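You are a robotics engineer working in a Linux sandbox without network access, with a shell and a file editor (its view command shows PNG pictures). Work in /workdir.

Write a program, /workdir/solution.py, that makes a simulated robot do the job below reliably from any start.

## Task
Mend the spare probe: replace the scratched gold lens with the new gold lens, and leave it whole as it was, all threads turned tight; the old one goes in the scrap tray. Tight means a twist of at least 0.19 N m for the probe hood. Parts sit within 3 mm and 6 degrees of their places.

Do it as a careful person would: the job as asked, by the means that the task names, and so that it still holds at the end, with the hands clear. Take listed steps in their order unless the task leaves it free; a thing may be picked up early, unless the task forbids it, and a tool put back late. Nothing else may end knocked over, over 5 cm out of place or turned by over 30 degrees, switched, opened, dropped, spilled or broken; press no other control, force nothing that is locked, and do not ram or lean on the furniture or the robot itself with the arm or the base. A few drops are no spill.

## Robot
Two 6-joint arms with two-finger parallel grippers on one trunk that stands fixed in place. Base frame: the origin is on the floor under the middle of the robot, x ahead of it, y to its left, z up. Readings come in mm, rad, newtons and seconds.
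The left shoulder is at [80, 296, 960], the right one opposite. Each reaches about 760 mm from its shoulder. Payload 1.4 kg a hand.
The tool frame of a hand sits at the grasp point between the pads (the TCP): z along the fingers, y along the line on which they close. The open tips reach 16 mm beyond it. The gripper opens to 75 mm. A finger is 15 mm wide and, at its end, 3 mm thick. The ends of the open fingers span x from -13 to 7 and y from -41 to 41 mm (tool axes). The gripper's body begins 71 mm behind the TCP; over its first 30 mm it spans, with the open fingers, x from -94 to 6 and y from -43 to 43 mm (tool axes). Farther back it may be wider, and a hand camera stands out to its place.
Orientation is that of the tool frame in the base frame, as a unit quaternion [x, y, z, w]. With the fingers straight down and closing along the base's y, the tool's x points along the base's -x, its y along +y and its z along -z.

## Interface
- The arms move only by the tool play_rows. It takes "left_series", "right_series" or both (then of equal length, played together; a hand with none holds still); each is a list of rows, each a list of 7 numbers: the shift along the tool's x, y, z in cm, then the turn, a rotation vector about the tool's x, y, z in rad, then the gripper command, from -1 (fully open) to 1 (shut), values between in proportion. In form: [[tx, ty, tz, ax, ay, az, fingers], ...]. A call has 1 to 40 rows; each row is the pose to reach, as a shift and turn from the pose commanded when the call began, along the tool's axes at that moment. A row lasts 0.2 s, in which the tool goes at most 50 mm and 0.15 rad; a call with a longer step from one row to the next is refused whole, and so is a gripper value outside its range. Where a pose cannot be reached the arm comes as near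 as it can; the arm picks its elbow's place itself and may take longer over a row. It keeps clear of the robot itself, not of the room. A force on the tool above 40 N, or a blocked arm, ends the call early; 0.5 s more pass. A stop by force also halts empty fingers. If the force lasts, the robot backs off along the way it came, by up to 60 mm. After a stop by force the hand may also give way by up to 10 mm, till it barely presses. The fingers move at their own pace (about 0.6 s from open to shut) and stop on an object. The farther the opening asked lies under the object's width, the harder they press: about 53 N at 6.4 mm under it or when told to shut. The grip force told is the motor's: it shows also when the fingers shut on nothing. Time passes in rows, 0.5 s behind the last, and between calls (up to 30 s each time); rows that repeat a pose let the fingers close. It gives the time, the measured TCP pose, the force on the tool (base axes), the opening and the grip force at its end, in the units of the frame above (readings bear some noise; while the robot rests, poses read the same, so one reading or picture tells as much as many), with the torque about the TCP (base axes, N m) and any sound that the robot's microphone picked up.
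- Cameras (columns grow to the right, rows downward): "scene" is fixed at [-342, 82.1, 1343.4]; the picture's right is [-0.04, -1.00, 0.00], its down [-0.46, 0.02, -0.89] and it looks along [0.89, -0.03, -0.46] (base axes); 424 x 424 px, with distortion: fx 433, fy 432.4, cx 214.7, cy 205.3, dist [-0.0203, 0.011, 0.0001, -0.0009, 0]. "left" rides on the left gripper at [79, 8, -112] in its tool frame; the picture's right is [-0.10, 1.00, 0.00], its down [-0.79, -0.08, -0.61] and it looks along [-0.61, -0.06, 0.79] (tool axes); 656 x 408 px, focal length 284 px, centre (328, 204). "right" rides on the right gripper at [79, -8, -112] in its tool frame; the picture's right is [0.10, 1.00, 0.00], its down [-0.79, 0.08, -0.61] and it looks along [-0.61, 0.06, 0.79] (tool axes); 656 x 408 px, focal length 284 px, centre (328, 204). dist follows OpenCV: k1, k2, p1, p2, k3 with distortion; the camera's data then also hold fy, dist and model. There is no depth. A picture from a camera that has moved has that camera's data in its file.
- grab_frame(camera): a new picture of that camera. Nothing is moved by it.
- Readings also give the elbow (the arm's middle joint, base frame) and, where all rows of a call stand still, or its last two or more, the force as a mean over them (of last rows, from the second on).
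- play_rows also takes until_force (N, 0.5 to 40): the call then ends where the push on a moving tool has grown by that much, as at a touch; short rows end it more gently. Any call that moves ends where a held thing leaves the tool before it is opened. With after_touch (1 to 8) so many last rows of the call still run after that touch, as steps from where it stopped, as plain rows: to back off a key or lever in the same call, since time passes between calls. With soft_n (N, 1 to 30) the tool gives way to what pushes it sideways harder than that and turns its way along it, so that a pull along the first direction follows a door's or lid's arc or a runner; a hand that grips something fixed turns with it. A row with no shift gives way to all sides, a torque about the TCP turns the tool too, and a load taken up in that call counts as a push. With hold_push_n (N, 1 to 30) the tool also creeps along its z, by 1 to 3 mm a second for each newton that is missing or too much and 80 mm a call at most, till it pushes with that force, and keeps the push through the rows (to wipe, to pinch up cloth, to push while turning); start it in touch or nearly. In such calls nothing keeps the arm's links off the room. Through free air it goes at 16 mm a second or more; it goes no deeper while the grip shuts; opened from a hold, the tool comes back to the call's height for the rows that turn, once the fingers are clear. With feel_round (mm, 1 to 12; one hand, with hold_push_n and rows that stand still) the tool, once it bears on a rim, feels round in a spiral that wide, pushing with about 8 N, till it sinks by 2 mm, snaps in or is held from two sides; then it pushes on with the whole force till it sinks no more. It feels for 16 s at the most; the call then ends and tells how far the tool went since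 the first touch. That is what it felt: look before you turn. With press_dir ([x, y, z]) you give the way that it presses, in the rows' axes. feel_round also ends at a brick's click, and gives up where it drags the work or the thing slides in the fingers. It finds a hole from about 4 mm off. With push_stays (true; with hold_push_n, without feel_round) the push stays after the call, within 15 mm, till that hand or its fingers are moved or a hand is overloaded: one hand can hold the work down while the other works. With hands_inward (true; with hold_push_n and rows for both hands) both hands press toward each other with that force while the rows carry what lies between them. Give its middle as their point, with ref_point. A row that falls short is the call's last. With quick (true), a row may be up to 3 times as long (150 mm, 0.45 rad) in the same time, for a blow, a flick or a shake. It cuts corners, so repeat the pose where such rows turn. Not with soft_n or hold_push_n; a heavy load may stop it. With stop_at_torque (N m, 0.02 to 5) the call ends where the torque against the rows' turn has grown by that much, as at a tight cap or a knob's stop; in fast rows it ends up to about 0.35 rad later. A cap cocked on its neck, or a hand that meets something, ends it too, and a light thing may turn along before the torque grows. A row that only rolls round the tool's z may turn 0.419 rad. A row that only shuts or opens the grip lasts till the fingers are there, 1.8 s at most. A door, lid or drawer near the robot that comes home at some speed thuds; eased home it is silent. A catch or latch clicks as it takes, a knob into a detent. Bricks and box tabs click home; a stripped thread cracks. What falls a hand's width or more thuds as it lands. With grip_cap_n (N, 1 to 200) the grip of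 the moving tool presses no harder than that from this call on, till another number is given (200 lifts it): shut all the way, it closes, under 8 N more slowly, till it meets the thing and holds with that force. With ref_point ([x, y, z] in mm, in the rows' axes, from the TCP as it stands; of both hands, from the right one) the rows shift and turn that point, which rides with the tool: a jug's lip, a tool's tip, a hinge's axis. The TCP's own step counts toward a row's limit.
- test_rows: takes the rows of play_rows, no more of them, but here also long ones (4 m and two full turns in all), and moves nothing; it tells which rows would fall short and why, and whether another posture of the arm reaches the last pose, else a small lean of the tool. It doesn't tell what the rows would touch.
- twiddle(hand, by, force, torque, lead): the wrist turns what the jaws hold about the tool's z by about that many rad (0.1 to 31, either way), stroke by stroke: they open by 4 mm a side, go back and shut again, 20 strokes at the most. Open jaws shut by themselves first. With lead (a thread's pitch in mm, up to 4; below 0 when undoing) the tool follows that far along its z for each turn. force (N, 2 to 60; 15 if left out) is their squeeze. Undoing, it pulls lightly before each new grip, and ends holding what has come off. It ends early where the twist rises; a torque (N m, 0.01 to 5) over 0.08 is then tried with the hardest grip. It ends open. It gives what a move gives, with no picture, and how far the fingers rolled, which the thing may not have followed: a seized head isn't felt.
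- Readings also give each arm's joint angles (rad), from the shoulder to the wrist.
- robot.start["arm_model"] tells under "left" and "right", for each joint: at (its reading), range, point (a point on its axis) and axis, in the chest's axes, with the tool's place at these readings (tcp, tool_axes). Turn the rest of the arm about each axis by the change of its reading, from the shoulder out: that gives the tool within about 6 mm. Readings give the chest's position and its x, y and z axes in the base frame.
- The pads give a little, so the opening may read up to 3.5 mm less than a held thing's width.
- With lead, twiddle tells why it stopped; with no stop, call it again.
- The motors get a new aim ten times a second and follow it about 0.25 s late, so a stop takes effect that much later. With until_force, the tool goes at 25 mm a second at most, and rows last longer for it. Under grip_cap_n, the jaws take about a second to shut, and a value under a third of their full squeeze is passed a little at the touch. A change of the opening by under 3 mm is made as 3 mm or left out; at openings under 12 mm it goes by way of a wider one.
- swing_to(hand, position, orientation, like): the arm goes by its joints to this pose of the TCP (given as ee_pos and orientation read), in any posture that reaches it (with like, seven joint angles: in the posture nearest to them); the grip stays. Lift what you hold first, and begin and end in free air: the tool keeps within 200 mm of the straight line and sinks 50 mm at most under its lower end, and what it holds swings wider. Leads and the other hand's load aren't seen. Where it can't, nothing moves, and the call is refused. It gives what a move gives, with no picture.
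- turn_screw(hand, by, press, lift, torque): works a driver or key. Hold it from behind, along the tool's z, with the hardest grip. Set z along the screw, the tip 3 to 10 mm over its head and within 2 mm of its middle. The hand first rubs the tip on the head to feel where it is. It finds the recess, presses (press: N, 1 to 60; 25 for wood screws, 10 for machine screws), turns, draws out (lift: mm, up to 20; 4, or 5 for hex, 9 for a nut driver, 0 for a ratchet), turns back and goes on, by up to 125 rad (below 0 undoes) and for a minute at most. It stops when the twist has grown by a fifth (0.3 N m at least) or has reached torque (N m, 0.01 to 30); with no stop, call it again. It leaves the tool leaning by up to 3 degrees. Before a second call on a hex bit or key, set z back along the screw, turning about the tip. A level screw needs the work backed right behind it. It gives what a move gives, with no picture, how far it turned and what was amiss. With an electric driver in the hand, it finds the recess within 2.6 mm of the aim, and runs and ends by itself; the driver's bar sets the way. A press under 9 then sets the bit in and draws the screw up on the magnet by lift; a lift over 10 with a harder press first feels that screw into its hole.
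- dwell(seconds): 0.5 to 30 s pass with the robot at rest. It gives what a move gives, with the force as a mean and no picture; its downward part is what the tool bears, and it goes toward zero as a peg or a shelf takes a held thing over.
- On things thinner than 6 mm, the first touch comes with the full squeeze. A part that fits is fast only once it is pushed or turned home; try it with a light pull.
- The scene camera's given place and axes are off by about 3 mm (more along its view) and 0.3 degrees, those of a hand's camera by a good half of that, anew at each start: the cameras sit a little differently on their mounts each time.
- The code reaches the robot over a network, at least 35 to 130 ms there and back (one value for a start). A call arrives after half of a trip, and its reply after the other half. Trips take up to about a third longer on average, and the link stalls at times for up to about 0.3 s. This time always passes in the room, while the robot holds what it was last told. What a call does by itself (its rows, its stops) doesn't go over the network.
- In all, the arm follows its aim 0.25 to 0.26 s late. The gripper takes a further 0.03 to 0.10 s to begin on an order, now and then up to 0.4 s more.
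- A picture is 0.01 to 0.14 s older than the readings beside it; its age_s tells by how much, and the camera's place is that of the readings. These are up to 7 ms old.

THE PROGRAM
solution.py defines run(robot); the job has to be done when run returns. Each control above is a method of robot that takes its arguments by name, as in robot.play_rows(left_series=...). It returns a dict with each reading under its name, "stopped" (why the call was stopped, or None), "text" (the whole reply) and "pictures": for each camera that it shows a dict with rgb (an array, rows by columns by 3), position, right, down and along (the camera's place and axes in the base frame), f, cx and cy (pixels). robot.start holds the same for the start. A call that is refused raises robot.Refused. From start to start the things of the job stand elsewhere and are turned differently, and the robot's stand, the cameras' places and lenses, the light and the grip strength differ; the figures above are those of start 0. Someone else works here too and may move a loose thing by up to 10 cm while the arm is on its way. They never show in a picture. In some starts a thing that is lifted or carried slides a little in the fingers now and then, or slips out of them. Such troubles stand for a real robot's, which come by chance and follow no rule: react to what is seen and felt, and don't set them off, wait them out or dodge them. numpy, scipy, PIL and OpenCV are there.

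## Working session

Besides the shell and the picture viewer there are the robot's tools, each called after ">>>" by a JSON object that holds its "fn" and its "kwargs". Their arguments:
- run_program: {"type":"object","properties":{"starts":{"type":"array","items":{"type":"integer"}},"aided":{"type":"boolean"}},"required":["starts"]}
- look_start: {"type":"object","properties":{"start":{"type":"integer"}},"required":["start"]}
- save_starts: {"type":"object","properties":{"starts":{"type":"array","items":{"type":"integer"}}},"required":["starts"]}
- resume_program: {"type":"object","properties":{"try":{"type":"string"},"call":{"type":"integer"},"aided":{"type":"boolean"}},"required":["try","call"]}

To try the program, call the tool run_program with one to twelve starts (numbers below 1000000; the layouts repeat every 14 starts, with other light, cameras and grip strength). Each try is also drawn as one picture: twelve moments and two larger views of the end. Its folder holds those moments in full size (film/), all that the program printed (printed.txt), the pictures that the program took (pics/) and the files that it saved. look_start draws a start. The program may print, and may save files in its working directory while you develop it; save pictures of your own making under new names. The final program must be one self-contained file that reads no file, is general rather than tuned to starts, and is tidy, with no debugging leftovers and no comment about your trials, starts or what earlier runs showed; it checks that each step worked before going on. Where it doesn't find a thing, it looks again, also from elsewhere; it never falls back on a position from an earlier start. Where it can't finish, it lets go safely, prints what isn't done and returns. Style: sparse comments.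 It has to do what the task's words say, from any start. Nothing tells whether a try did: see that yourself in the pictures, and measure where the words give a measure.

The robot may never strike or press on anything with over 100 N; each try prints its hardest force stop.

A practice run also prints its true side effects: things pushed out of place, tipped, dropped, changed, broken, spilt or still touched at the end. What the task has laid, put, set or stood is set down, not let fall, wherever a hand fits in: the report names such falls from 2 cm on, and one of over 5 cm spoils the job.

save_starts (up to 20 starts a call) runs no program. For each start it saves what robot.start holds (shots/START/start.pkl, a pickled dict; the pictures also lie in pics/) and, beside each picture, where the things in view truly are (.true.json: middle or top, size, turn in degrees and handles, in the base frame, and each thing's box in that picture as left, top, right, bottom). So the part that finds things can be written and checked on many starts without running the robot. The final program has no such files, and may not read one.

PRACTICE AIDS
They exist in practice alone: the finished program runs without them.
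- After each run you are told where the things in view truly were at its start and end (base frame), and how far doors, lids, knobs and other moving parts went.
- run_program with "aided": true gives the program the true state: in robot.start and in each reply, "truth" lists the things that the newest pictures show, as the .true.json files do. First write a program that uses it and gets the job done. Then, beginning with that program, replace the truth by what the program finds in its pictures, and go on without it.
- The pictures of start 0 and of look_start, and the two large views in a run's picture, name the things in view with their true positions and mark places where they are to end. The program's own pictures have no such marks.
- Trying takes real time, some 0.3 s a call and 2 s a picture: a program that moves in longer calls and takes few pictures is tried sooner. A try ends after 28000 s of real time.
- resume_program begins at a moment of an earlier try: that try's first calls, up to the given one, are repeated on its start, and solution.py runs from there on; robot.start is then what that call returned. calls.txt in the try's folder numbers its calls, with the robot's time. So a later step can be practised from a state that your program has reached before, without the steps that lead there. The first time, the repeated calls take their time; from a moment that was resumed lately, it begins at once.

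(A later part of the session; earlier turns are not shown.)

```bash
cd /workdir; cat src/p1_arm.py
```

```text
"""Replaces the scratched gold lens of the spare probe, with the left arm and its hand camera.

Lengths are in mm, poses are 4x4 matrices in the base frame. A part's own frame sits at the
middle of its top, with z along its axis.
"""
import collections
import itertools

import cv2
import numpy as np
from numpy.linalg import inv, norm
from scipy.spatial.transform import Rotation

TABLE = 740.0
AHEAD, UP = np.array([[1.0, 0.0, 0.0], [0.0, 0.0, 1.0]])


class Trouble(Exception):
    """A step did not work."""


def turn(w):
    return cv2.Rodrigues(np.asarray(w, float))[0]


def angle_of(R):
    return Rotation.from_matrix(R).as_rotvec()


def pose(p, R=np.eye(3)):
    T = np.eye(4)
    T[:3, :3], T[:3, 3] = R, p
    return T


def apply(T, X):
    return np.asarray(X, float) @ T[:3, :3].T + T[:3, 3]


def nudged(T, d):
    return pose(T[:3, 3] + d[:3], turn(d[3:]) @ T[:3, :3])


def raised(T, dz):
    return pose(T[:3, 3] + dz * UP, T[:3, :3])


def gap(A, B):
    """The shift and turn that take pose B to pose A."""
    return np.r_[A[:3, 3] - B[:3, 3], angle_of(A[:3, :3] @ B[:3, :3].T)]


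def facing(heading, pitch):
    """The tool's axes for level jaws, with the fingers leaning from plumb toward the heading."""
    return turn(UP * heading) @ turn([0, -pitch, 0]) @ np.diag([-1.0, 1.0, -1.0])


def read_pose(reply, hand):
    return pose(reply[hand + "_ee_pos"], Rotation.from_quat(reply[hand + "_orientation"]).as_matrix())


def row(start, goal, grip):
    step = inv(start) @ goal
    return [float(v) for v in (*step[:3, 3] / 10, *angle_of(step[:3, :3]), grip)]


# ---------------------------------------------------------------- the arm

JOINTS = [0, 1, 3, 4, 5, 6]
FRICTION = np.array([8, 30, 18, 21, 19, 15]) / 1000  # how far a joint's aim leads it, rad
LEVER = np.array([480, 450, 400, 240, 170, 40.0])
EFFORT = np.array([110, 70, 110, 25, 25, 5.0])
CARE = np.array([1, 1, 0.5, 45, 45, 25])


class Chain:
    def __init__(self, start):
        model, chest = start["arm_model"]["left"], np.array(start["chest position"])
        self.at = np.array(model["at"])[JOINTS]
        self.low, self.high = np.array(model["range"])[JOINTS].T
        self.point = np.array(model["point"])[JOINTS] + chest
        self.axis = np.array(model["axis"])[JOINTS]
        self.axis /= norm(self.axis, axis=1)[:, None]
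        self.tool = pose(model["tcp"] + chest, Rotation.from_matrix(np.transpose(model["tool_axes"])).as_matrix())

    def forward(self, q):
        """The tool's pose and its Jacobian."""
        T, axes, points = np.eye(4), [], []
        for axis, point, angle in zip(self.axis, self.point, q - self.at):
            axes.append(T[:3, :3] @ axis)
            points.append(apply(T, point))
            R = turn(axis * angle)
            T = T @ pose(point - R @ point, R)
        T = T @ self.tool
        return T, np.vstack([np.cross(axes, T[:3, 3] - points).T, np.transpose(axes)])

    def pose(self, q):
        return self.forward(q)[0]

    def solve(self, goal, q):
        """The joint angles for a pose, near q, or None."""
        for _ in range(40):
            T, J = self.forward(q)
            step = np.linalg.lstsq(J, gap(goal, T), rcond=None)[0]
            if np.abs(step).max() < 1e-5:
                return q
            q = q + step * min(1, 0.3 / np.abs(step).max())
            q[2] = max(q[2], 0.3)
        return None

    def bearing(self, p):
        return np.arctan2(p[1] - self.point[0, 1], p[0] - self.point[0, 0])

    def distance(self, p):
        return norm(p[:2] - self.point[0, :2])

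    def room(self, q):
        """How far a posture is from the joints' ends and from a straight or folded elbow, rad."""
        return -1.0 if q is None else min((q - self.low).min(), (self.high - q).min(), (q[2] - 0.5) / 2, 2.62 - q[2])


class Arm:
    """Moves the left arm joint by joint, leading each joint by what its friction takes."""

    def __init__(self, robot):
        self.robot = robot
        self.chain = Chain(robot.start)
        self.error = np.zeros(6)
        self.lead = np.array([-FRICTION, FRICTION])
        self.grip, self.load = -1.0, 0
        self.take(robot.start)
        self.aim = self.q.copy()

    def take(self, reply):
        self.reading = read_pose(reply, "left")
        self.width = reply["left_gripper_width"]
        self.twist = -np.dot(reply["left_ft_torque"], self.reading[:3, 2])
        q = np.array(reply["left_joint angles"])[JOINTS]
        T, J = self.chain.forward(q)
        self.q = q + J[:3].T @ np.linalg.solve(J[:3] @ J[:3].T + 3e4 * np.eye(3), gap(self.reading, T)[:3])

    @property
    def tool(self):
        return self.chain.pose(self.q + self.error)

    def solve(self, goal, near=None):
        if near is None:
            bearing = self.chain.bearing(goal[:3, 3])
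            roll = np.arctan2(goal[1, 1], goal[0, 1]) - np.pi / 2 - bearing
            near = np.array([-bearing, 0.7, 1.3, 0.9, 1.57, (roll + np.pi) % (2 * np.pi) - np.pi])
        q = self.chain.solve(goal, near + self.error)
        return None if q is None else q - self.error

    def room(self, goal):
        return self.chain.room(self.solve(goal))

    def play(self, aims, **options):
        """Plays joint aims as rows."""
        path = [self.aim]
        for aim in aims:
            aim = np.clip(aim, self.chain.low + 0.01, self.chain.high - 0.01)
            step = gap(self.chain.pose(aim), self.chain.pose(path[-1]))
            n = 1 + int(max(norm(step[:3]) / 42, norm(step[3:]) / 0.135))
            path += list(np.linspace(path[-1], aim, n + 1)[1:])
        for i in range(1, len(path), 40):
            start, part = self.chain.pose(self.aim), path[i:i + 40]
            try:
                reply = self.robot.play_rows(left_series=[row(start, self.chain.pose(q), self.grip) for q in part], **options)
            except self.robot.Refused as refusal:
                raise Trouble(f"a move was refused: {refusal}") from None
            self.take(reply)
            self.aim = self.q if reply["stopped"] or "out of reach" in reply["text"] else part[-1]
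            if reply["stopped"] or self.width < self.load - 4:
                self.take(self.robot.dwell(seconds=1.5))
                if self.width < self.load - 4:
                    self.load = 0
                    raise Trouble("it slipped out of the fingers")
                raise Trouble(reply["stopped"])

    def leads(self, way):
        return self.lead.mean(0) + way * (self.lead[1] - self.lead[0]) / 2

    def follow(self, goals):
        qs = [self.q]
        for goal in goals:
            qs.append(self.solve(goal, qs[-1]))
            if qs[-1] is None:
                raise Trouble("a place is out of the arm's reach")
        ways = np.clip(np.diff(qs, axis=0) * LEVER * len(goals) / 1.5, -1, 1)
        aims = [self.q + 0.7 * self.leads(ways[0])] + [q + self.leads(way) for q, way in zip(qs[1:], ways)]
        self.play(aims + aims[-1:])

    def move(self, goal, step=20.0):
        start = self.tool
        d = gap(goal, start)
        n = 2 + int(max(norm(d[:3]) / step, norm(d[3:]) / 0.1))
        self.follow([nudged(start, d * k / n) for k in range(1, n + 1)])

    def creep(self, goal):
        """Takes one small step toward a pose with as few joints as will do, and learns their friction."""
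        T, J = self.chain.forward(self.q + self.error)
        miss, J = gap(goal, T) * CARE, J * CARE[:, None]
        best = None
        for moving in itertools.product((0, 1), repeat=6):
            A = J * moving
            d = np.linalg.solve(A.T @ A + np.diag(EFFORT * 0.05) ** 2, A.T @ miss)
            cost = norm(miss - A @ d) ** 2 + np.dot(moving, (EFFORT * 0.005) ** 2)
            if best is None or cost < best[0]:
                best = cost, d
        d, start, before = best[1], self.aim, self.q
        way = np.sign(d)
        aim = self.q + self.leads(way) + 0.8 * d
        self.play([start + (aim - start) * k for k in (0.5, 0.8, 1, 1, 1)])
        for j in np.flatnonzero(way):
            seen = way[j] * (self.aim - self.q)[j] + 0.001 * (way[j] * (self.q - before)[j] < 0.001)
            self.lead[int(way[j] > 0), j] = way[j] * np.clip(seen, 0.3 * FRICTION[j] - 0.004, 1.5 * FRICTION[j] + 0.02)

    def settle(self, goal, within=0.7, tries=8):
        for _ in range(tries):
            miss = gap(goal, self.tool) * CARE
            if norm(miss[:3]) < within and norm(miss[3:]) < 0.6 + within / 3:
                return
            self.creep(goal)

    def glide(self, goal, step, push=4.5):
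        """Creeps straight up or down to a pose; False where something holds the tool back."""
        way, short, lead = np.sign(goal[2, 3] - self.tool[2, 3]), 0.0, self.lead.copy()
        while (left := way * (goal[2, 3] - self.tool[2, 3])) > 0.7:
            ask, z = min(step, max(left, 1.2)), self.tool[2, 3]
            self.creep(raised(goal, way * (ask - left)))
            short = max(0.0, short + 0.65 * ask - way * (self.tool[2, 3] - z))
            if short == 0:
                lead = self.lead.copy()
            if short > push:
                self.lead = lead
                return False
        return True

    def back_off(self, distance):
        """Lifts the hand; at the end of the arm's reach it draws back along the fingers, or swings up from the shoulder."""
        swung = self.chain.pose(self.q + self.error - np.eye(6)[1] * distance / LEVER[1])
        goal = max(raised(self.tool, distance), self.tool @ pose(-distance * UP), key=lambda T: min(0, self.room(T)))
        self.move(swung if self.solve(goal, self.q) is None else goal, 8)

    def relax(self):
        self.play([self.q + self.leads(0)] * 2)

    def jaws(self, width, force=200):
        self.grip, self.load = max(-1.0, 1 - width / 37.5), 0
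        self.play([self.aim], grip_cap_n=force)

    def clamp(self, width, force):
        """Shuts the jaws; tells whether they hold a thing of about that width."""
        self.relax()
        self.jaws(0, force)
        self.load = self.width if abs(self.width + 1.2 - width) < 3.5 else 0
        return self.load > 0
```

```bash
cd /workdir; cat src/p2_eye.py
```

```text
# ---------------------------------------------------------------- shapes

def circle(z, r, n, at=(0, 0)):
    a = (np.arange(n) + 0.5) * 2 * np.pi / n
    return np.c_[at[0] + r * np.cos(a), at[1] + r * np.sin(a), np.full(n, z)], np.c_[-np.sin(a), np.cos(a), 0 * a]


def line(p, q, n):
    p, q = np.array(p, float), np.array(q, float)
    return np.linspace(p, q, n + 2)[1:-1], np.tile((q - p) / norm(q - p), (n, 1))


class Shape:
    """A turned part: solids (z0, z1, r0, r1), rims (z, r) and straight flanks (z0, z1, r)."""

    def __init__(self, solids, rims=(), flanks=()):
        self.solids, self.rims, self.flanks = list(solids), list(rims), list(flanks)

    def put(self, other, z, seen=True):
        self.solids += [(a + z, b + z, r, s) for a, b, r, s in other.solids]
        if seen:
            self.rims += [(a + z, r) for a, r in other.rims]
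            self.flanks += [(a + z, b + z, r) for a, b, r in other.flanks]
        return self

    def curves(self, eye):
        found = [circle(z, r, 48) for z, r in self.rims]
        for z0, z1, r in self.flanks:
            for side in (-1, 1):
                a = np.arctan2(eye[1], eye[0]) + side * np.arccos(min(0.99, r / norm(eye[:2])))
                x, y = r * np.cos(a), r * np.sin(a)
                found.append(line([x, y, z0], [x, y, z1], int((z1 - z0) / 3)))
        return found

    def edges(self, eye):
        """Points on the edges that are seen from the eye, and the edges' directions."""
        X, D = (np.vstack(part) for part in zip(*self.curves(eye)))
        rays = X[:, None] + ((eye - X) / norm(eye - X, axis=1, keepdims=True))[:, None] * np.geomspace(1, 160, 70)[:, None]
        r = norm(rays[..., :2], axis=2) - np.where(norm(X[:, :2], axis=1, keepdims=True) > 28, 1.2, -0.15)
        seen = np.ones(len(X), bool)
        for z0, z1, r0, r1 in self.solids:
            seen &= ~(r < np.interp(rays[..., 2], [z0 + 0.1, z1 - 0.1], [r0, r1], left=-9, right=-9)).any(1)
        return X[seen], D[seen]

    def hull(self):
        return np.vstack([circle(z, r, 24)[0] for z0, z1, r0, r1 in self.solids for z, r in ((z0, r0), (z1, r1))])


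PLATE, PLATE_TOP = np.array([44.3, 34.4]), 6.7
SCREWS = np.array([[1, 1], [-1, 1], [-1, -1], [1, -1]]) * [36.15, 26.1]
SEAT, RING_STEP, SPIGOT = 74.7, 15.0, 6.0
HOOD_TOP, HOOD_HEIGHT, THREAD = 129.4, 64.8, 4.0

RING = Shape([(-15, 0, 15, 15), (-21, -15, 11, 11)], [(-0.2, 15), (-0.2, 11.3), (-15, 15)], [(-15, 0, 15)])
HOOD = Shape([(-64.8, -7.15, 22.2, 22.2), (-7.15, 0, 22.2, 14.1)],
             [(0, 8.68), (0, 14.1), (-7.15, 22.2), (-64.8, 22.2)], [(-64.8, -48, 22.2)])
TOPPLED_RING = Shape([], [(-15, 11), (-21, 11), (-21, 8.5)], [(-21, -15, 11)]).put(RING, 0)
TOPPLED_HOOD = Shape([], [(-64.8, 18), (-42.4, 22.2), (-19.3, 22.2)], [(-48, -7.15, 22.2)]).put(HOOD, 0)


class Probe(Shape):
    """The probe's fixed body, in a frame on the table under its axis."""

    def __init__(self, rings=0):
        super().__init__([(PLATE_TOP, 21.15, 26.85, 26.85), (21.15, 67, 20.75, 20.75), (67, SEAT, 20.75, 16.5)],
                         [(21.15, 26.85), (21.15, 20.75)], [(21.15, 64, 20.75)])
        if rings:
            top = SEAT + rings * RING_STEP
            self.solids += [(SEAT, top, 15, 15)]
            self.rims += [(SEAT + k * RING_STEP, 15) for k in range(rings)] + [(top - 0.2, 15), (top - 0.2, 11.3)]
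            self.flanks += [(SEAT, top, 15)]

    def curves(self, eye):
        found = super().curves(eye)
        corners = np.c_[np.sign(SCREWS) * PLATE, np.full(4, PLATE_TOP)]
        for k, screw in enumerate(SCREWS):
            found.append(line(corners[k], corners[k - 1], 12))
            X, D = circle(PLATE_TOP, 3.3, 20, screw)
            X[(X[:, :2] - screw) @ (eye[:2] - screw) < 0, 2] += 4.6
            found.append((X, D))
        return found


# ---------------------------------------------------------------- pictures

FINGER = [(5, -1, 17), (-11, -1, 17), (5, 4.5, 17), (-11, 4.5, 17), (7, -1, -71), (-70, -1, -71),
          (7, 24, -71), (-70, 24, -71), (7, 14, -30)]
HAND = [(x, y, z) for x in (7, -94) for y in (-62, 62) for z in (-66, -90)]
# lowest and highest hue, least saturation
COLOURS = {"gold": (33, 80, 0.25), "orange": (8, 32, 0.5), "red": (315, 370, 0.3), "blue": (208, 240, 0.52)}


class View:
    """A picture of the hand camera, and where that camera was."""

    def __init__(self, picture, arm):
        self.rgb = cv2.GaussianBlur(picture["rgb"].astype(np.float32), (0, 0), 0.6)
        self.f, self.centre = picture["f"], np.array([picture["cx"], picture["cy"]])
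        axes = Rotation.from_matrix(np.c_[picture["right"], picture["down"], picture["along"]]).as_matrix()
        self.camera = pose(picture["position"], axes)
        self.q, self.mount = arm.q, inv(arm.reading) @ self.camera
        self.frame = cv2.erode(np.ones(self.rgb.shape[:2], np.uint8), np.ones((7, 7)), borderValue=0)
        self.open = self.frame.copy()
        for side in (-1, 1):
            self.cover(apply(arm.reading, np.add(FINGER, [0, arm.width / 2, 0]) * [1, side, 1]))
        self.cover(apply(arm.reading, HAND))

    def project(self, X):
        Y = apply(inv(self.camera), X)
        return self.centre + self.f * Y[..., :2] / np.maximum(Y[..., 2:], 5)

    def on_level(self, u, z):
        ray = np.c_[(np.reshape(u, (-1, 2)) - self.centre) / self.f, np.ones(np.size(u) // 2)] @ self.camera[:3, :3].T
        return self.camera[:3, 3] + ray * (z - self.camera[2, 3]) / np.minimum(ray[:, 2:], -0.02)

    def cover(self, X):
        hull = cv2.convexHull(np.round(self.project(X)).astype(np.int32))
        cv2.fillConvexPoly(self.open, hull, 0)
        cv2.polylines(self.open, [hull], True, 0, 5)

    def pick(self, image, u):
        """An image's values at some points; 0 outside it."""
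        x, y = np.moveaxis(np.round(u).astype(int), -1, 0)
        inside = (x >= 0) & (x < image.shape[1]) & (y >= 0) & (y < image.shape[0])
        return image[y * inside, x * inside] * inside

    def outline(self, shape, T):
        X, D = shape.edges(apply(inv(T), self.camera[:3, 3]))
        u = self.project(apply(T, X))
        along = self.project(apply(T, X + 0.1 * D)) - u
        along /= norm(along, axis=1)[:, None] + 1e-9
        seen = self.pick(self.open, u) > 0
        return X[seen], u[seen], along[seen] @ [[0, 1], [-1, 0]]

    def nearest_edges(self, u, normal, reach):
        d = np.arange(-reach - 1, reach + 1.01, 0.5)
        profile = 0
        for k in (-1, 0, 1):
            m = (u[:, None] + d[:, None] * normal[:, None] + k * normal[:, None, ::-1] * [1, -1]).astype(np.float32)
            profile = profile + cv2.remap(self.rgb, m[..., 0], m[..., 1], cv2.INTER_CUBIC) / 3
        slope = norm(profile[:, 2:] - profile[:, :-2], axis=2)
        left, middle, right = slope[:, :-2], slope[:, 1:-1], slope[:, 2:]
        merit = ((middle >= right) & (middle > left)) * np.minimum(middle, 30) * np.exp(-1.4 * (d[2:-2] / reach) ** 2)
        best = np.arange(len(u)), merit.argmax(1)
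        a, b, c = left[best], middle[best], right[best]
        offset = d[2:-2][best[1]] + 0.25 * np.clip((a - c) / np.minimum(a - 2 * b + c, -1e-6), -1, 1)
        return u + offset[:, None] * normal, np.clip((b - 2.5) / 8, 0, 1) * (merit[best] > 0)

    def best_shift(self, shape, T, reach):
        """The shift across the view, within about that reach, at which a shape's edges match best."""
        _, u, normal = self.outline(shape, T)
        scale = apply(inv(self.camera), apply(T, shape.hull().mean(0)))[2] / self.f
        reach = int(np.clip(reach / scale, 6, 40))
        pad = ((reach, reach), (reach, reach), (0, 0))
        smooth = cv2.GaussianBlur(self.rgb, (0, 0), 0.8)
        gx, gy = (np.pad(cv2.Sobel(smooth, -1, *d) / 8 * self.open[..., None], pad) for d in ((1, 0), (0, 1)))
        match = np.zeros((2 * reach + 1, 2 * reach + 1))
        for (x, y), (nx, ny) in zip(np.round(u).astype(int), normal):
            box = np.s_[y:y + 2 * reach + 1, x:x + 2 * reach + 1]
            across, along = norm(gx[box] * nx + gy[box] * ny, axis=2), norm(gx[box] * ny - gy[box] * nx, axis=2)
            match += (across - along) / (across + along + 4)
        y, x = np.unravel_index(match.argmax(), match.shape)
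        return self.camera[:3, :2] @ [x - reach, y - reach] * scale

    def refine(self, shape, T, spread, d):
        prior, score = inv(spread), 0.0
        information = prior
        for reach in (6, 4, 3, 2, 2):
            X, u, normal = self.outline(shape, nudged(T, d))
            if len(X) < 30:
                return 0.0, d, spread
            edge, strength = self.nearest_edges(u, normal, reach)

            def misses(d):
                return ((self.project(apply(nudged(T, d), X)) - edge) * normal).sum(1)

            r = misses(d)
            J = np.transpose([(misses(d + e) - r) / e.sum() for e in np.diag([1e-2] * 3 + [1e-4] * 3)])
            for k in range(5):
                weight = strength / (1 + (r / (reach / 5 * (1 + 2 * (k == 0)))) ** 2) / 0.7 ** 2
                information = prior + J.T * weight @ J
                d = d - np.linalg.solve(information, prior @ d + J.T @ (weight * r))
                r = misses(d)
            score = np.mean((np.abs(r) < 0.7) & (strength > 0.1))
        return score, d, inv(information)

    def fit(self, shape, T, spread, reach):
        """Fits a shape's edges near pose T. Gives the share that match, the correction and its spread."""
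        best = self.refine(shape, T, spread, np.zeros(6))
        if best[0] < 0.75:
            shift = self.best_shift(shape, T, reach)
            for depth in (0, -4, 4):
                start = np.r_[shift + depth * (T[:3, 3] - self.camera[:3, 3]) / norm(T[:3, 3] - self.camera[:3, 3]), 0, 0, 0]
                best = max(best, self.refine(shape, T, spread, start), key=lambda fit: fit[0])
        return best

    def dark_spots(self):
        """The middles of round dark spots, and their radii in pixels."""
        grey = self.rgb[..., 1]
        around = cv2.morphologyEx(grey, cv2.MORPH_CLOSE, np.ones((45, 45)))
        dark = ((grey < 0.5 * around) & (self.open > 0)).astype(np.uint8)
        spots = []
        for contour in cv2.findContours(dark, cv2.RETR_LIST, cv2.CHAIN_APPROX_NONE)[0]:
            if len(contour) >= 6:
                (x, y), (a, b), _ = cv2.fitEllipse(contour)
                if 2 < max(a, b) < 70 and min(a, b) > 0.35 * max(a, b) and cv2.contourArea(contour) > 0.6 * a * b:
                    spots.append((x, y, (max(a, b) + 1) / 2))
        return np.reshape(spots, (-1, 3))

    def spots_of(self, spots, z, radius):
        """Where the dark spots of about that radius lie on a level."""
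        X = self.on_level(spots[:, :2], z)
        size = spots[:, 2] * apply(inv(self.camera), X)[:, 2] / self.f / radius
        return X[(size > 0.7) & (size < 1.45)]

    def tint(self, u):
        """Where the picture is even, and how much less blue it is than most of the even ones among these points."""
        light = np.log(cv2.GaussianBlur(self.rgb, (0, 0), 1.5) + 4)
        slope = np.hypot(cv2.Sobel(light, -1, 1, 0), cv2.Sobel(light, -1, 0, 1)).max(2) / 8
        blue = cv2.GaussianBlur(light[..., 2] - light[..., 0], (0, 0), 1.5)
        even = ((slope < 0.028) & (self.open > 0)).astype(np.uint8)
        u = u[self.pick(even, u) > 0]
        return even, (np.percentile(self.pick(blue, u), 65) if len(u) >= 10 else np.inf) - blue

    def bare_top(self, u):
        """The even, bluish region on which most of these points lie."""
        even, tint = self.tint(u)
        even &= np.abs(tint) < 0.09
        labels = cv2.connectedComponents(cv2.morphologyEx(even, cv2.MORPH_OPEN, np.ones((3, 3))), connectivity=4)[1]
        votes = np.bincount(self.pick(labels, u))
        return np.isin(labels, 1 + np.flatnonzero(votes[1:] >= 6)).astype(np.uint8)

    def silver(self, u):
        """What is grey beside the bluish table on which these points lie."""
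        tint = self.tint(u)[1]
        return cv2.morphologyEx(self.open & (tint > 0.11) & (tint < 0.42), cv2.MORPH_OPEN, np.ones((7, 7)))

    def colour(self, name):
        hue, saturation, value = cv2.split(cv2.cvtColor(cv2.GaussianBlur(self.rgb, (0, 0), 0.8) / 255, cv2.COLOR_RGB2HSV))
        low, high, least = COLOURS[name]
        return (((hue - low) % 360 < high - low) & (saturation > least) & (value > 0.08) & (self.open > 0)).astype(np.uint8)

    def share(self, name, X):
        """How much of the outline round some points has a colour."""
        inside = self.painted(self.project(X))
        return cv2.countNonZero(inside & self.colour(name)) / max(1, cv2.countNonZero(inside))

    def painted(self, u):
        hull = cv2.convexHull(np.round(8 * u).astype(np.int32))
        return cv2.fillConvexPoly(np.zeros_like(self.open), hull, 1, shift=3) & self.open

    def blobs(self, mask, z, least, most):
        """Where the patches of a mask with a radius between two bounds lie on a level."""
        found = []
        for patch in patches(mask, 25):
            middle, radius = cv2.minEnclosingCircle(patch)
            X = self.on_level(middle, z)[0]
            if least < radius * apply(inv(self.camera), X)[2] / self.f < most:
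                found.append(X)
        return found

    def fit_box(self, patch, corners):
        """Fits the outline of a box on the table to a patch. Gives their overlap and the box's pose."""
        def placed(x):
            return pose([x[0], x[1], TABLE], turn(UP * x[2] / 50))

        def overlap(x):
            box = self.painted(self.project(apply(placed(x), corners)))
            return cv2.countNonZero(box & seen) / max(1, cv2.countNonZero(box | seen))

        seen, best = self.painted(patch), (0.0, None)
        middle = self.on_level(np.argwhere(seen).mean(0)[::-1], TABLE + corners[:, 2].mean())[0, :2]
        for yaw in np.arange(4) * np.pi / 4:
            x, step = np.r_[middle, 50 * yaw], 12.0
            while step > 0.7:
                trial = max((x + step * e for e in np.vstack([np.zeros(3), np.eye(3), -np.eye(3)])), key=overlap)
                x, step = trial, step / 2 if (trial == x).all() else step
            best = max(best, (overlap(x), placed(x)), key=lambda fit: fit[0])
        return best


def patches(mask, least):
    """The outlines of a mask's patches, largest first."""
    mask = cv2.morphologyEx(mask, cv2.MORPH_CLOSE, np.ones((3, 3)))
    hulls = [cv2.convexHull(c) for c in cv2.findContours(mask, cv2.RETR_EXTERNAL, cv2.CHAIN_APPROX_SIMPLE)[0]]
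    return sorted((h[:, 0] for h in hulls if cv2.contourArea(h) > least), key=cv2.contourArea, reverse=True)


def spread_of(shift, degrees, axes=np.eye(3)):
    A = np.kron(np.eye(2), axes)
    return A @ np.diag(np.r_[shift, np.radians(degrees)] ** 2) @ A.T


class Tracker:
    """A Kalman filter for the probe's place, the joints' offsets and play, and the camera's seat."""

    OFFSET, PLAY, SEATING = np.s_[3:9], np.s_[9:15], np.s_[15:]
    SLACK = np.array([3, 1, 1.5, 2, 3, 3]) / 1000
    FIRST_GUESS = np.r_[0, 0, 0, np.array([0, -10, 15, -10, 0, 0]) / 1000, np.zeros(12)]
    FIRST_SPREAD = np.diag(np.r_[60, 60, 0.3, np.array([15, 20, 25, 45, 35, 40]) / 1000, SLACK, 2, 2, 2.5, [0.004] * 3] ** 2)

    def __init__(self, arm):
        self.arm, self.q, self.mount = arm, arm.q, None
        self.x, self.spread = self.FIRST_GUESS, self.FIRST_SPREAD
        arm.error = self.x[self.OFFSET]

    def probe(self, x=None):
        x = self.x if x is None else x
        return pose([x[0], x[1], TABLE], turn(UP * x[2]))

    def camera(self, x=None):
        x = self.x if x is None else x
        return self.arm.chain.pose(self.arm.q + x[self.OFFSET] + x[self.PLAY]) @ self.seat(x)

    def seat(self, x=None):
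        return nudged(self.mount, (self.x if x is None else x)[self.SEATING])

    def look(self):
        view = View(self.arm.robot.grab_frame(camera="left")["pictures"]["left"], self.arm)
        self.mount = view.mount if self.mount is None else self.mount
        moved, self.q = np.abs(self.arm.q - self.q), self.arm.q
        keep, noise = np.ones(21), np.zeros(21)
        keep[self.PLAY] = np.exp(-moved / 0.008)
        noise[self.PLAY] = self.SLACK ** 2 * (1.05 - keep[self.PLAY] ** 2)
        noise[self.OFFSET] = (np.array([1, 8, 8, 10, 2, 1]) / 1000 * moved[:4].max()) ** 2
        self.x, self.spread = self.x * keep, self.spread * np.outer(keep, keep) + np.diag(noise)
        self.arm.error = self.x[self.OFFSET] + self.x[self.PLAY]
        view.camera = self.camera()
        return view

    def recall(self, view):
        """An earlier view, with its camera placed by what is known now."""
        view.camera = self.arm.chain.pose(view.q + self.x[self.OFFSET]) @ self.seat()
        return view

    def measure(self, view, shape, reach=10):
        """Fits the probe in a view; gives the share of edges that match, and the filter's new state."""
        x = self.x.copy()
        T = self.probe(x)
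        J = np.transpose([gap(view.camera @ inv(self.camera(x + e)) @ self.probe(x + e), T) / 1e-5 for e in np.eye(21) * 1e-5])
        before = J @ self.spread @ J.T
        score, d, after = view.fit(shape, T, before, reach)
        gain = self.spread @ J.T @ inv(before)
        seen = inv(view.camera) @ nudged(T, d)
        for _ in range(3):
            x += gain @ gap(view.camera @ seen, view.camera @ inv(self.camera(x)) @ self.probe(x))
        return score, x, self.spread - gain @ (before - after) @ gain.T

    def accept(self, view, x, spread):
        self.x, self.spread = x, (spread + spread.T) / 2
        self.arm.error = x[self.OFFSET] + x[self.PLAY]
        view.camera = self.camera()

    def find_probe(self, view):
        """Looks for the hood's hole above two of the plate's screws."""
        spots, tried, best = view.dark_spots(), [], (0.6,)
        screws = view.spots_of(spots, TABLE + 9, 3.7)[:, :2]
        for hole in view.spots_of(spots, TABLE + HOOD_TOP, 8.7)[:, :2]:
            near = screws[norm(screws - hole, axis=1) < 75]
            for (a, b), (m, n) in itertools.product(itertools.combinations(near, 2), itertools.permutations(SCREWS, 2)):
                yaw = np.arctan2(*(b - a)[::-1]) - np.arctan2(*(n - m)[::-1])
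                middle = (a + b) / 2 - turn(UP * yaw)[:2, :2] @ (m + n) / 2
                place = np.r_[middle, (yaw + np.pi / 2) % np.pi - np.pi / 2]
                if abs(norm(b - a) / norm(n - m) - 1) > 0.12 or norm(middle - hole) > 22:
                    continue
                if any(norm((place - old) * [1, 1, 50]) < 8 for old in tried):
                    continue
                tried.append(place)
                tilt = np.r_[(hole - middle) / HOOD_TOP @ [[0, 1], [-1, 0]], 0]
                shape = Probe().put(HOOD, HOOD_TOP)
                score, d, _ = view.refine(shape, self.probe(place), spread_of([20] * 3, [5] * 3), np.r_[0, 0, 0, tilt])
                if score > best[0] and norm(d[3:5]) < 0.15 and norm(d[:3]) < 35:
                    best = score, place, inv(view.camera) @ nudged(self.probe(place), d)
        if len(best) == 1:
            return False
        x, self.spread = np.r_[best[1], self.FIRST_GUESS[3:]], self.FIRST_SPREAD
        for _ in range(4):
            T = inv(self.camera(x)) @ self.probe(x)
            J = np.transpose([gap(inv(self.camera(x + e)) @ self.probe(x + e), T) / 1e-5 for e in np.eye(21) * 1e-5])
            x += self.spread @ J.T @ np.linalg.solve(J @ self.spread @ J.T, gap(best[2], T))
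        self.accept(view, x, self.spread)
        self.accept(view, *self.measure(view, Probe().put(HOOD, HOOD_TOP))[1:])
        return True
```

```bash
cd /workdir; sed -n 1,470p src/p3_job.py
```

```text
# ---------------------------------------------------------------- the job

PINCH = np.array([-2.0, 0.0, 12.5])  # the point between the pads that goes to a part's waist
CELL, MAP_CORNER, MAP_SIZE = 4.0, np.array([156.0, -260.0]), (161, 230)
CELLS = np.dstack([MAP_CORNER + CELL * np.moveaxis(np.indices(MAP_SIZE), 0, -1), np.full(MAP_SIZE, TABLE)])
# distance and bearing from the shoulder, height, heading and pitch of the fingers
LOOKOUTS = [(300, -2, 1000, -2, 8), (290, -24, 1000, -24, 16), (310, -47, 1000, -47, 10), (430, -32, 990, -32, 20),
            (260, -58, 1000, -58, 8), (250, -34, 1000, -34, 6), (270, -30, 1000, 40, 4), (230, -15, 1000, 85, -20),
            (380, -12, 1000, -12, 16), (420, -55, 990, -55, 18)]
TRAY_SIDES, TRAY_HEIGHT, TRAY_FLOOR = np.array([100.0, 85.0]), 24.0, 3.0
TRAY = np.array([(x * a, y * b, z) for a, b in ((50, 39.5), (47, 42.5))
                 for x in (-1, 1) for y in (-1, 1) for z in (0, TRAY_HEIGHT)])
SWINGS = np.radians([0, 15, -15, 30, -30, 45, -45, 60, -60, 80, -80, 100, -100])
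QUARTER = np.pi / 2
STROKE_PITCH = np.radians(16)
TIGHT = 0.58  # N m as read: the twist asked for, the wrist's friction and a margin
HOPELESS = -6
TRUNK_FRONT, RIGHT_ARM = 145, 105
UNSEEN_SLOPE = 0.3  # how far a thing on unseen ground is taken to lean back, per height
# headings and tilts in which a fallen part may rest, flat or against something
FLAT = np.radians([(0, 0), (0, 180)] + [(heading, 90) for heading in range(0, 360, 15)])
LEANING = np.radians(list(itertools.product(range(0, 360, 45), (25, 55, 125, 155))))


def first(pair):
    return pair[0]


def cell_of(X):
    return tuple(np.clip(np.round((X[..., :2] - MAP_CORNER) / CELL).astype(int), 0, np.subtract(MAP_SIZE, 1)).T)


def depth_in(cells):
    return CELL * cv2.distanceTransform(cells, cv2.DIST_L2, 5)


def disc(radius):
    return cv2.getStructuringElement(cv2.MORPH_ELLIPSE, (1 + 2 * int(radius / CELL),) * 2)


def heading_of(T):
    return np.arctan2(-T[0, 1], T[1, 1])


def toppled(T):
    return T[2, 2] < 0.98


def endwise(hold):
    return abs(hold[1, 2]) > 0.7


def landing(hold):
    """The tilt at which a part in that hold is set down: as near upright as the hand's pitch allows."""
    if endwise(hold):
        return -QUARTER * np.sign(hold[1, 2])
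    lean = np.arctan2(-hold[0, 2], -hold[2, 2])
    rest = next(tilt for tilt in np.array([0, 1, -1, 2, -2]) * QUARTER if abs(lean - tilt) < 1.05)
    return lean - np.clip(lean - rest, -0.66, 0.84)


def hand_points(width):
    w = width / 2
    edges = [((x0, s * (w + 4), 17), (x1, s * (w + 22), -71)) for x0, x1 in ((6, 7), (-12, -70)) for s in (-1, 1)]
    edges += [((x, -62, z), (x, 62, z)) for x, z in ((7, -66), (-27, -66), (-60, -66), (-94, -66), (-94, -100), (-94, -130))]
    edges += [((x, y, -130), (x, y, -280)) for x, y in ((0, 0), (-88, 0), (-44, 44), (-44, -44))]
    edges += [((7, y, -90), (100, y, -100)) for y in (-18, 8, 34)] + [((105, -18, -135), (105, 34, -135))]
    return np.vstack([np.linspace(a, b, 10) for a, b in edges])


def clear_of(X, middle, radius, top):
    """How far some points stay from an upright cylinder on the table."""
    return np.maximum(norm(X[:, :2] - middle[:2], axis=1) - radius, X[:, 2] - top).min()


def bent(line, X, depth, way):
    """A line of poses, shifted along a way till the points X get no deeper into something than at its ends."""
    limits = np.linspace(*(max(-25, depth(apply(T, X))) + 0.1 for T in (line[0], line[-1])), len(line))
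    shifts = [min(range(0, 140, 4), key=lambda d: max(limit, depth(apply(T, X) + d * way))) for T, limit in zip(line, limits)]
    log("bent", way[0], shifts) if max(shifts) > 0 else None
    return [pose(d * way) @ T for d, T in zip(shifts, line)]


class Part:
    """A ring of some colour, or the hood. Its foot is the point of the floor under its waist.

    While it is upright, the fingertips reach `depth` under its top.
    """

    def __init__(self, name, colour=None):
        self.name, self.colour = name, colour
        self.shapes = (RING, TOPPLED_RING) if colour else (HOOD, TOPPLED_HOOD)
        self.radius, self.height, self.waist, self.depth = (15, 21, 7.5, 11.5) if colour else (22.2, HOOD_HEIGHT, 33.5, 39)
        self.hull, self.hands = self.shapes[0].hull(), [hand_points(min(75, w + 18)) for w in (2 * self.radius, self.height)]
        self.at, self.put = None, False  # its pose while it is loose, and whether the hand left it there

    def shape(self, T):
        return self.shapes[int(toppled(T))]

    def resting(self, foot, heading=0.0, tilt=0.0):
        """Its pose on a floor, with the top tilted toward the heading."""
        R = turn(UP * heading) @ turn([0, tilt, 0])
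        return pose(np.r_[foot[:2] + self.waist * R[:2, 2], foot[2] - (self.hull @ R[2]).min()], R)

    def foot(self, T):
        return np.r_[apply(T, -self.waist * UP)[:2], apply(T, self.hull)[:, 2].min()]

    def settled(self, T, within=QUARTER):
        """Pose T, put flat if it lacks no more than that angle."""
        tilt = np.arctan2(-T[2, 0], T[2, 2])
        flat = np.round(tilt / QUARTER) * QUARTER
        return self.resting(self.foot(T), heading_of(T), flat if abs(tilt - flat) < within else tilt)

    def clearance(self, X, T):
        middle, hull = self.foot(T), apply(T, self.hull)
        return clear_of(X, middle, norm((hull - middle)[:, :2], axis=1).max(), hull[:, 2].max())

    def hold(self, lean):
        """Its pose in the tool's frame, when the fingers lean so much against its axis."""
        R = facing(0, lean).T
        down = self.depth - 3.5 * np.cos(lean) - 8 * np.sin(lean) if 0 < lean < 0.86 else self.waist + 5.5 * (abs(lean) > 2)
        return pose(PINCH + down * R[:, 2], R)

    def end_hold(self, tilt, pitch):
        """Its pose in the tool's frame, when it lies on its side with a finger on either end."""
        R = facing(QUARTER, pitch).T @ turn([0, tilt, 0])
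        return pose(PINCH + self.height / 2 * R[:, 2], R)

    def width(self, hold):
        return self.height if endwise(hold) else 2 * self.radius

    def grasp(self, top, heading):
        return pose(top, turn(UP * heading)) @ inv(self.hold(STROKE_PITCH))

    def fit(self, view, T, spread, reach):
        """Fits it near a pose; gives the share of edges that match and the correction."""
        score, d, _ = view.fit(self.shape(T), T, spread, reach)
        return score * (d @ inv(spread) @ d < 20), d

    def evidence(self, sights, heading, tilt, slack):
        """How many more of its edges show than by chance in some views, each with a foot, and its best pose there."""
        spread = spread_of([self.radius / 3] * 2 + [3], [1, slack, 12], turn(UP * heading))
        fits = []
        for view, foot in sights:
            T = self.resting(foot, heading, tilt)
            score, d = self.fit(view, T, spread, 0.7 * self.radius)
            T = nudged(T, d)
            fits.append(((score - 0.45) * len(view.outline(self.shape(T), T)[0]), T))
        return np.mean([count for count, _ in fits]), self.settled(max(fits, key=first)[1], 0.2)


class Job:
    def __init__(self, robot):
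        self.robot = robot
        self.arm = Arm(robot)
        self.eye = Tracker(self.arm)
        self.hood, self.old, self.new = Part("hood"), Part("scratched lens", "gold"), Part("new lens", "gold")
        self.stack = [self.old, Part("blue ring", "blue"), Part("red ring", "red"), self.hood]  # from the bottom up
        self.parts, self.wanted, self.stack_read = self.stack + [self.new], [self.new] + self.stack[1:], False
        self.turns, self.tight = 0.0, False  # how far the hood is undone
        self.probe_known, self.tray, self.right = False, None, read_pose(robot.start, "right")
        self.table, self.off_table, self.unseen = np.zeros((3, *MAP_SIZE), np.uint8)
        self.held = self.hold = self.from_probe = self.doubt = None
        self.missed = []  # the tool's poses for the grips that have just failed

    # ---- where things are

    def on_probe(self, height):
        return self.eye.probe()[:3, 3] + height * UP

    def near_probe(self, T):
        return norm(T[:2, 3] - self.eye.x[:2]) < 15

    def seat_height(self, part):
        if part is self.hood:
            return HOOD_TOP + np.clip(self.turns, 0, THREAD)
        return SEAT + RING_STEP * (1 + (self.stack + [part]).index(part))

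    def seat(self, part):
        return self.on_probe(self.seat_height(part) - part.height)

    def loose(self, but=None):
        return [part for part in self.parts if part.at is not None and part is not but]

    def forget(self, part):
        self.stack, part.at = [other for other in self.stack if other is not part], None

    def probe_shape(self):
        if self.hood in self.stack:
            return Probe().put(HOOD, self.seat_height(self.hood), seen=self.turns == 0)
        return Probe(len(self.stack))

    def in_tray(self, p):
        return self.tray is not None and (np.abs(apply(inv(self.tray), p)[:2]) < TRAY_SIDES / 2 - 6).all()

    def old_in_tray(self):
        return self.old.at is not None and self.in_tray(self.old.foot(self.old.at))

    def look(self, probe=True):
        view = self.eye.look()
        if self.held:
            self.refit_hold(view)
        if probe and self.probe_known:
            score, x, spread = self.eye.measure(view, self.probe_shape())
            if score > 0.55:
                self.eye.accept(view, x, spread)
        if self.held:
            self.hold = self.eye.seat() @ view.held
        return view

    def refit_hold(self, view):
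        """Finds how the held part sits in the fingers; it is taken to have tipped only if that fits far better."""
        T, clear = self.arm.tool @ self.hold, view.open
        view.open = view.frame
        axes, shape = turn(UP * heading_of(T)), self.held.shapes[int(self.hold[[0, 2], 2].max() > 0 or endwise(self.hold))]
        for start, least in ((T, 0.45), (raised(T, -12), 0.5)):
            firm, tipped = (view.fit(shape, start, spread_of([3, 1.5, 3], [0.5, tip, 0.1], axes), 8) for tip in (0.5, 6))
            score, d, _ = tipped if tipped[0] > firm[0] + 0.12 else firm
            view.hold_seen = score > least
            if view.hold_seen:
                T = nudged(start, d)
                break
        view.open, view.held = clear, inv(view.camera) @ T
        view.cover(apply(T, self.held.hull))

    def refit(self, view, part, T, slack=6.0, least=0.55):
        """The pose of a part that rests near pose T, or None."""
        tip = 4 if self.near_probe(T) else 0.7
        score, d = part.fit(view, T, spread_of([slack, slack, 2.5], [tip, tip, 0.1 + 3 * toppled(T)]), 2.5 * slack)
        return part.settled(nudged(T, d), 0.2) if score > least else None

    def sits(self, view, part, within=2.5):
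        """Whether a view shows a part in its place on the probe."""
        T = part.resting(self.seat(part))
        score, d = part.fit(view, T, spread_of([1, 1, 2], [2, 2, 0.1]), 4)
        log("sits", part.name, score, d[:3], np.degrees(d[3:5]), part.colour and view.share(part.colour, apply(T, part.hull)))
        alike = score > 0.55 and view.share(part.colour, apply(T, part.hull)) > 0.05 if part.colour else score > 0.66
        return alike and np.abs(d[:3]).max() < within and norm(d[3:5]) < 0.08

    def hide_tall(self, view):
        view.cover(apply(self.eye.probe(), self.probe_shape().hull()))
        if self.hood.at is not None:
            view.cover(apply(self.hood.at, self.hood.hull))
        return view

    def hood_places(self, view):
        """Where a view shows the hood's open end, or a grey patch of its size: whole, or as far as the table is behind it."""
        view.cover(apply(self.eye.probe(), np.c_[np.sign(SCREWS) * PLATE, np.full(4, PLATE_TOP)]))
        silver = view.silver(view.project(CELLS[self.table > 0]))
        pixels, cut = np.argwhere(silver), silver.copy()
        cut[tuple(pixels.T)] = self.off_table[cell_of(view.on_level(pixels[:, ::-1], TABLE))] < -6
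        places = list(view.spots_of(view.dark_spots(), TABLE + HOOD_HEIGHT, 18))
        for mask in (silver, cut):
            places += [p for p in view.blobs(mask, TABLE + 40, 15, 48) if all(norm((p - q)[:2]) > 30 for q in places)]
        return places

    def candidates(self, view, part, near):
        """The places in a view where a part may have its foot, nearest first."""
        self.hide_tall(view)
        for other in self.loose(part):
            if other.colour == part.colour:
                view.cover(apply(other.at, other.hull))
        places = view.blobs(view.colour(part.colour), TABLE + 12, 9, 28) if part.colour else self.hood_places(view)
        feet = [np.r_[p[:2], TABLE + TRAY_FLOOR * self.in_tray(p)] for p in places]
        return sorted((foot for foot in feet if not self.taken(foot, part)), key=lambda foot: norm((foot - near)[:2]))

    def whereabouts(self, view, part, near):
        """Where in a view a lost part may have its foot: on top of the probe, or else on the table."""
        perch = self.seat(part) + SPIGOT / 2 * UP
        log("perch", part.colour and view.share(part.colour, apply(part.resting(perch), part.hull)))
        if part.colour and view.share(part.colour, apply(part.resting(perch), part.hull)) > 0.3:
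            return [perch]
        return self.candidates(view, part, near)

    def taken(self, foot, part):
        """Whether a place is off the table or belongs to something else."""
        off = max(0, self.off_table[cell_of(foot)]) + norm((CELLS[cell_of(foot)] - foot)[:2])
        if part is self.new and self.old_in_tray() if self.in_tray(foot) else off > 14:
            return True
        return any(norm((other.foot(other.at) - foot)[:2]) < 22 for other in self.loose(part))

    def spot(self, view, part, near):
        """The pose of a part that stands upright somewhere in a view, or None."""
        fits = (self.refit(view, part, part.resting(foot), 8) for foot in self.candidates(view, part, near))
        return next((T for T in fits if T is not None), None)

    def spot_tray(self, view):
        """Gives the share of the tray that shows in a view, and its pose."""
        for patch in patches(self.hide_tall(view).colour("orange"), 200)[:2]:
            overlap, T = view.fit_box(patch, TRAY)
            if overlap > 0.78:
                return view.pick(view.open, view.project(apply(T, TRAY))).mean(), T
        return 0.0, None

    def notice(self, view):
        """Notes where the tray and the loose parts in a view have been moved to; tells whether the tray shows."""
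        share, tray = self.spot_tray(view)
        if share >= 0.4:
            if self.old_in_tray():
                self.old.at = pose((tray - self.tray)[:3, 3]) @ self.old.at
            self.tray = tray
        for part in self.loose(but=self.old):
            in_view = view.pick(view.open, view.project(apply(part.at, part.hull))).mean() > 0.8
            if in_view and self.refit(view, part, part.at) is None:
                T = self.spot(view, part, part.at[:3, 3])
                part.at = part.at if T is None else T
        return share >= 0.4

    def map_table(self, view):
        """Adds the bare table in a view to the map. Unseen ground beyond the probe may have things on it."""
        around = apply(self.eye.probe(), np.vstack([circle(0, r, 40)[0] for r in (70, 90)]))
        sure = view.project(np.vstack([around, CELLS[self.table > 0][::23]]))
        self.table |= view.pick(view.bare_top(sure), view.project(CELLS))
        gaps, outside = (1 - cv2.morphologyEx(self.table, cv2.MORPH_CLOSE, disc(r)) for r in (16, 80))
        outside = cv2.dilate(outside, disc(36)) & gaps
        unseen = outside & (norm(CELLS[..., :2], axis=2) > norm(self.eye.x[:2]))
        self.off_table, self.unseen = (depth_in(cells) - depth_in(1 - cells) for cells in (outside, unseen))

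    def unseen_depth(self, X):
        return (self.unseen[cell_of(X)] - UNSEEN_SLOPE * (X[:, 2] - TABLE)).max()

    def lookouts(self):
        for r, bearing, z, *angles in LOOKOUTS:
            place = self.arm.chain.point[0, :2] + r * turn(UP * np.radians(bearing))[:2, 0]
            yield pose(np.r_[place, z], facing(*np.radians(angles)))

    def look_around(self):
        self.arm.jaws(20)
        for goal in self.lookouts():
            self.travel(goal)
            yield self.look()

    def find_probe(self):
        """Goes from lookout to lookout till two of them agree on the probe; gives the views."""
        views, guessed = [], False
        for view in self.look_around():
            views.append(view)
            if guessed and not self.probe_known:
                score, x, spread = self.eye.measure(view, self.probe_shape(), 28)
                self.probe_known = score > 0.6
                if self.probe_known:
                    self.eye.accept(view, x, spread)
            if not self.probe_known:
                guessed = self.eye.find_probe(view) or guessed
            if self.probe_known and len(views) >= 4:
                return views
        raise Trouble("the probe was not found")

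    def survey(self):
        """Finds the probe, the bare table, the tray and the new lens."""
        views = self.find_probe()
        self.arm.jaws(70)
        for share in (0.15, 0.85, 0.5):  # views from three sides tell the joints' offsets
            self.travel(self.at_hood(np.interp(share, [0, 1], self.stroke_ends()), 64))
            self.look()
        for view in map(self.eye.recall, views):
            self.map_table(view)
        shown = 0.0
        for k, view in enumerate(itertools.chain(views, self.look_around())):
            if k >= len(views):
                self.map_table(view)
            shown, self.tray = max((shown, self.tray), self.spot_tray(view), key=first)
            if (T := self.spot(view, self.new, self.on_probe(0))) is not None:
                self.new.at = T
            if k + 1 >= len(views) and shown >= 0.4 and self.new.at is not None:
                return
        raise Trouble("the tray or the new lens was not found")

    def close_looks(self, foot):
        """Looks down on a place from up to three sides."""
        arm, X = self.arm, hand_points(20)
        arm.jaws(20)
        for swings in np.radians([(0, 20, -20), (70, 45, 100), (-70, -45, -100)]):
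            for height, pitch, swing in itertools.product((100, 140, 190), (0.1, 0.3, 0.5), swings):
                R = facing(arm.chain.bearing(foot) + swing, pitch)
                goal = pose(foot + height * (UP - (pitch - 0.1) * R[:3, 2] * [2, 2, 0]), R)
                hand = apply(goal, X)
                free = self.clearance(hand) > 26 and self.unseen_depth(hand) < -15
                if free and self.in_sight(goal @ self.eye.mount, foot) and arm.room(goal) > 0.1:
                    self.travel(goal)
                    yield self.look()
                    break

    def identify(self, part, foot):
        """The pose of a part that rests any way up near a place, or None."""
        sights = []
        for view in self.close_looks(foot):
            sights += [(view, seen) for seen in self.whereabouts(view, part, foot)[:1] if norm(seen - foot) < 45]
        if not sights:
            return None
        for ways, slack in ((FLAT, 1.5), (LEANING, 12)):
            count, T = max((part.evidence(sights, heading, tilt, slack) for heading, tilt in ways), key=first)
            log("evidence", count, T[:3, 3], T[:3, 2])
            if count > 25:
                return T

    def locate(self, part, near):
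        """Looks for a part from all the lookouts, then closely at the places on which most of them agree."""
        self.forget(part)
        feet = []
        for view in itertools.chain([self.look()], self.look_around()):
            if part is self.hood and self.sits(view, part, 6):
                return self.stack.append(part)
            self.map_table(view)
            feet += self.whereabouts(view, part, near)
        for _ in range(3):
            if feet and part.at is None:
                place = max(feet, key=lambda foot: sum(norm(foot - other) < 25 for other in feet) - norm(foot - near) / 150)
                log("votes", place, sum(norm(place - other) < 25 for other in feet), "of", len(feet))
                part.at, feet = self.identify(part, place), [foot for foot in feet if norm(foot - place) > 30]
        if part.at is None:
            raise Trouble(f"the {part.name} was not found")

    # ---- where the hand may go

    def clearance(self, X, but=None, probe=True):
        """How far some points stay from the things on the table."""
        gaps = [np.inf] + [part.clearance(X, part.at) for part in self.loose(but)]
        if self.probe_known and probe:
            top = TABLE + (self.seat_height(self.stack[-1]) if self.stack else SEAT) + 26 * bool(self.doubt)
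            outside = (np.abs(apply(inv(self.eye.probe()), X)[:, :2]) - PLATE).max(1)
            gaps += [clear_of(X, self.eye.x, 24, top), np.maximum(outside, X[:, 2] - TABLE - PLATE_TOP).min()]
        if self.tray is not None:
            outside = (np.abs(apply(inv(self.tray), X)[:, :2]) - TRAY_SIDES / 2 + 2).max(1)
            gaps.append(np.maximum(np.abs(outside) - 2, X[:, 2] - TABLE - TRAY_HEIGHT).min())
        return min(gaps)

    def clear_of_robot(self, X):
        return min(X[:, 0].min() - TRUNK_FRONT, clear_of(X, self.right[:3, 3], RIGHT_ARM, np.inf))

    def in_sight(self, camera, foot, part=None):
        return self.clearance(np.linspace(camera[:3, 3], foot, 20)[:-5], part) > 12

    def travel(self, goal):
        """Goes to a pose, round the trunk and the unseen ground, and as high over the things on the way as they need."""
        arm, X, end = self.arm, hand_points(self.arm.width), self.arm.solve(goal)
        if end is None:
            raise Trouble("a place is out of the arm's reach")
        if self.held:
            X = np.vstack([X, apply(self.hold, self.held.hull)])
        d = gap(goal, arm.tool)
        n = 3 + int(max(norm(d[:3]) / 15, np.abs(end - arm.q).max() / 0.1))
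        line = [arm.chain.pose(q + arm.error) for q in np.linspace(arm.q, end, n)]
        line = bent(bent(line, X, self.unseen_depth, -AHEAD), X, lambda X: TRUNK_FRONT - X[:, 0].min(), AHEAD)
        heights = np.array([T[2, 3] for T in line])
        apart = np.abs(np.arange(n) - np.arange(n)[:, None]) * norm(d[:2]) / (n - 1)
        for margin in (26, 18, 10):
            lift = np.array([self.lift_needed(apply(T, X), margin) for T in line])
            roof = (np.where(lift > 0, heights + lift, 0) - 1.2 * np.maximum(apart - 20, 0)).max(1)
            path = [raised(T, max(0, z - T[2, 3])) for T, z in zip(line, roof)]
            if all(arm.room(T) > -0.06 for T in path):
                break
        if roof[0] > heights[0] + 6:
            arm.move(path[0], 10)
            arm.settle(path[0], 4, 3)
        arm.follow(path[1:])
        if roof[-1] > heights[-1] + 6:
            arm.move(goal, 10)

    def lift_needed(self, X, margin):
        """How far some points have to rise to clear the table and the things on it."""
        least = max(0, margin + TABLE - X[:, 2].min())
        return next(dz for dz in itertools.count(least, 4) if self.clearance(X + dz * UP) > margin)

    def merit(self, part, T, hold):
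        """How well the hand gets at a part in pose T with that hold: 12 at best, at a pinch below 0."""
        tool = T @ inv(hold)
        X = apply(tool, part.hands[int(endwise(hold))])
        room = min(self.arm.room(tool), self.arm.room(raised(tool, part.depth + 40)) + 0.04)
        free = min(self.clearance(X, part, not self.near_probe(T)) - 5, self.clear_of_robot(X))
```

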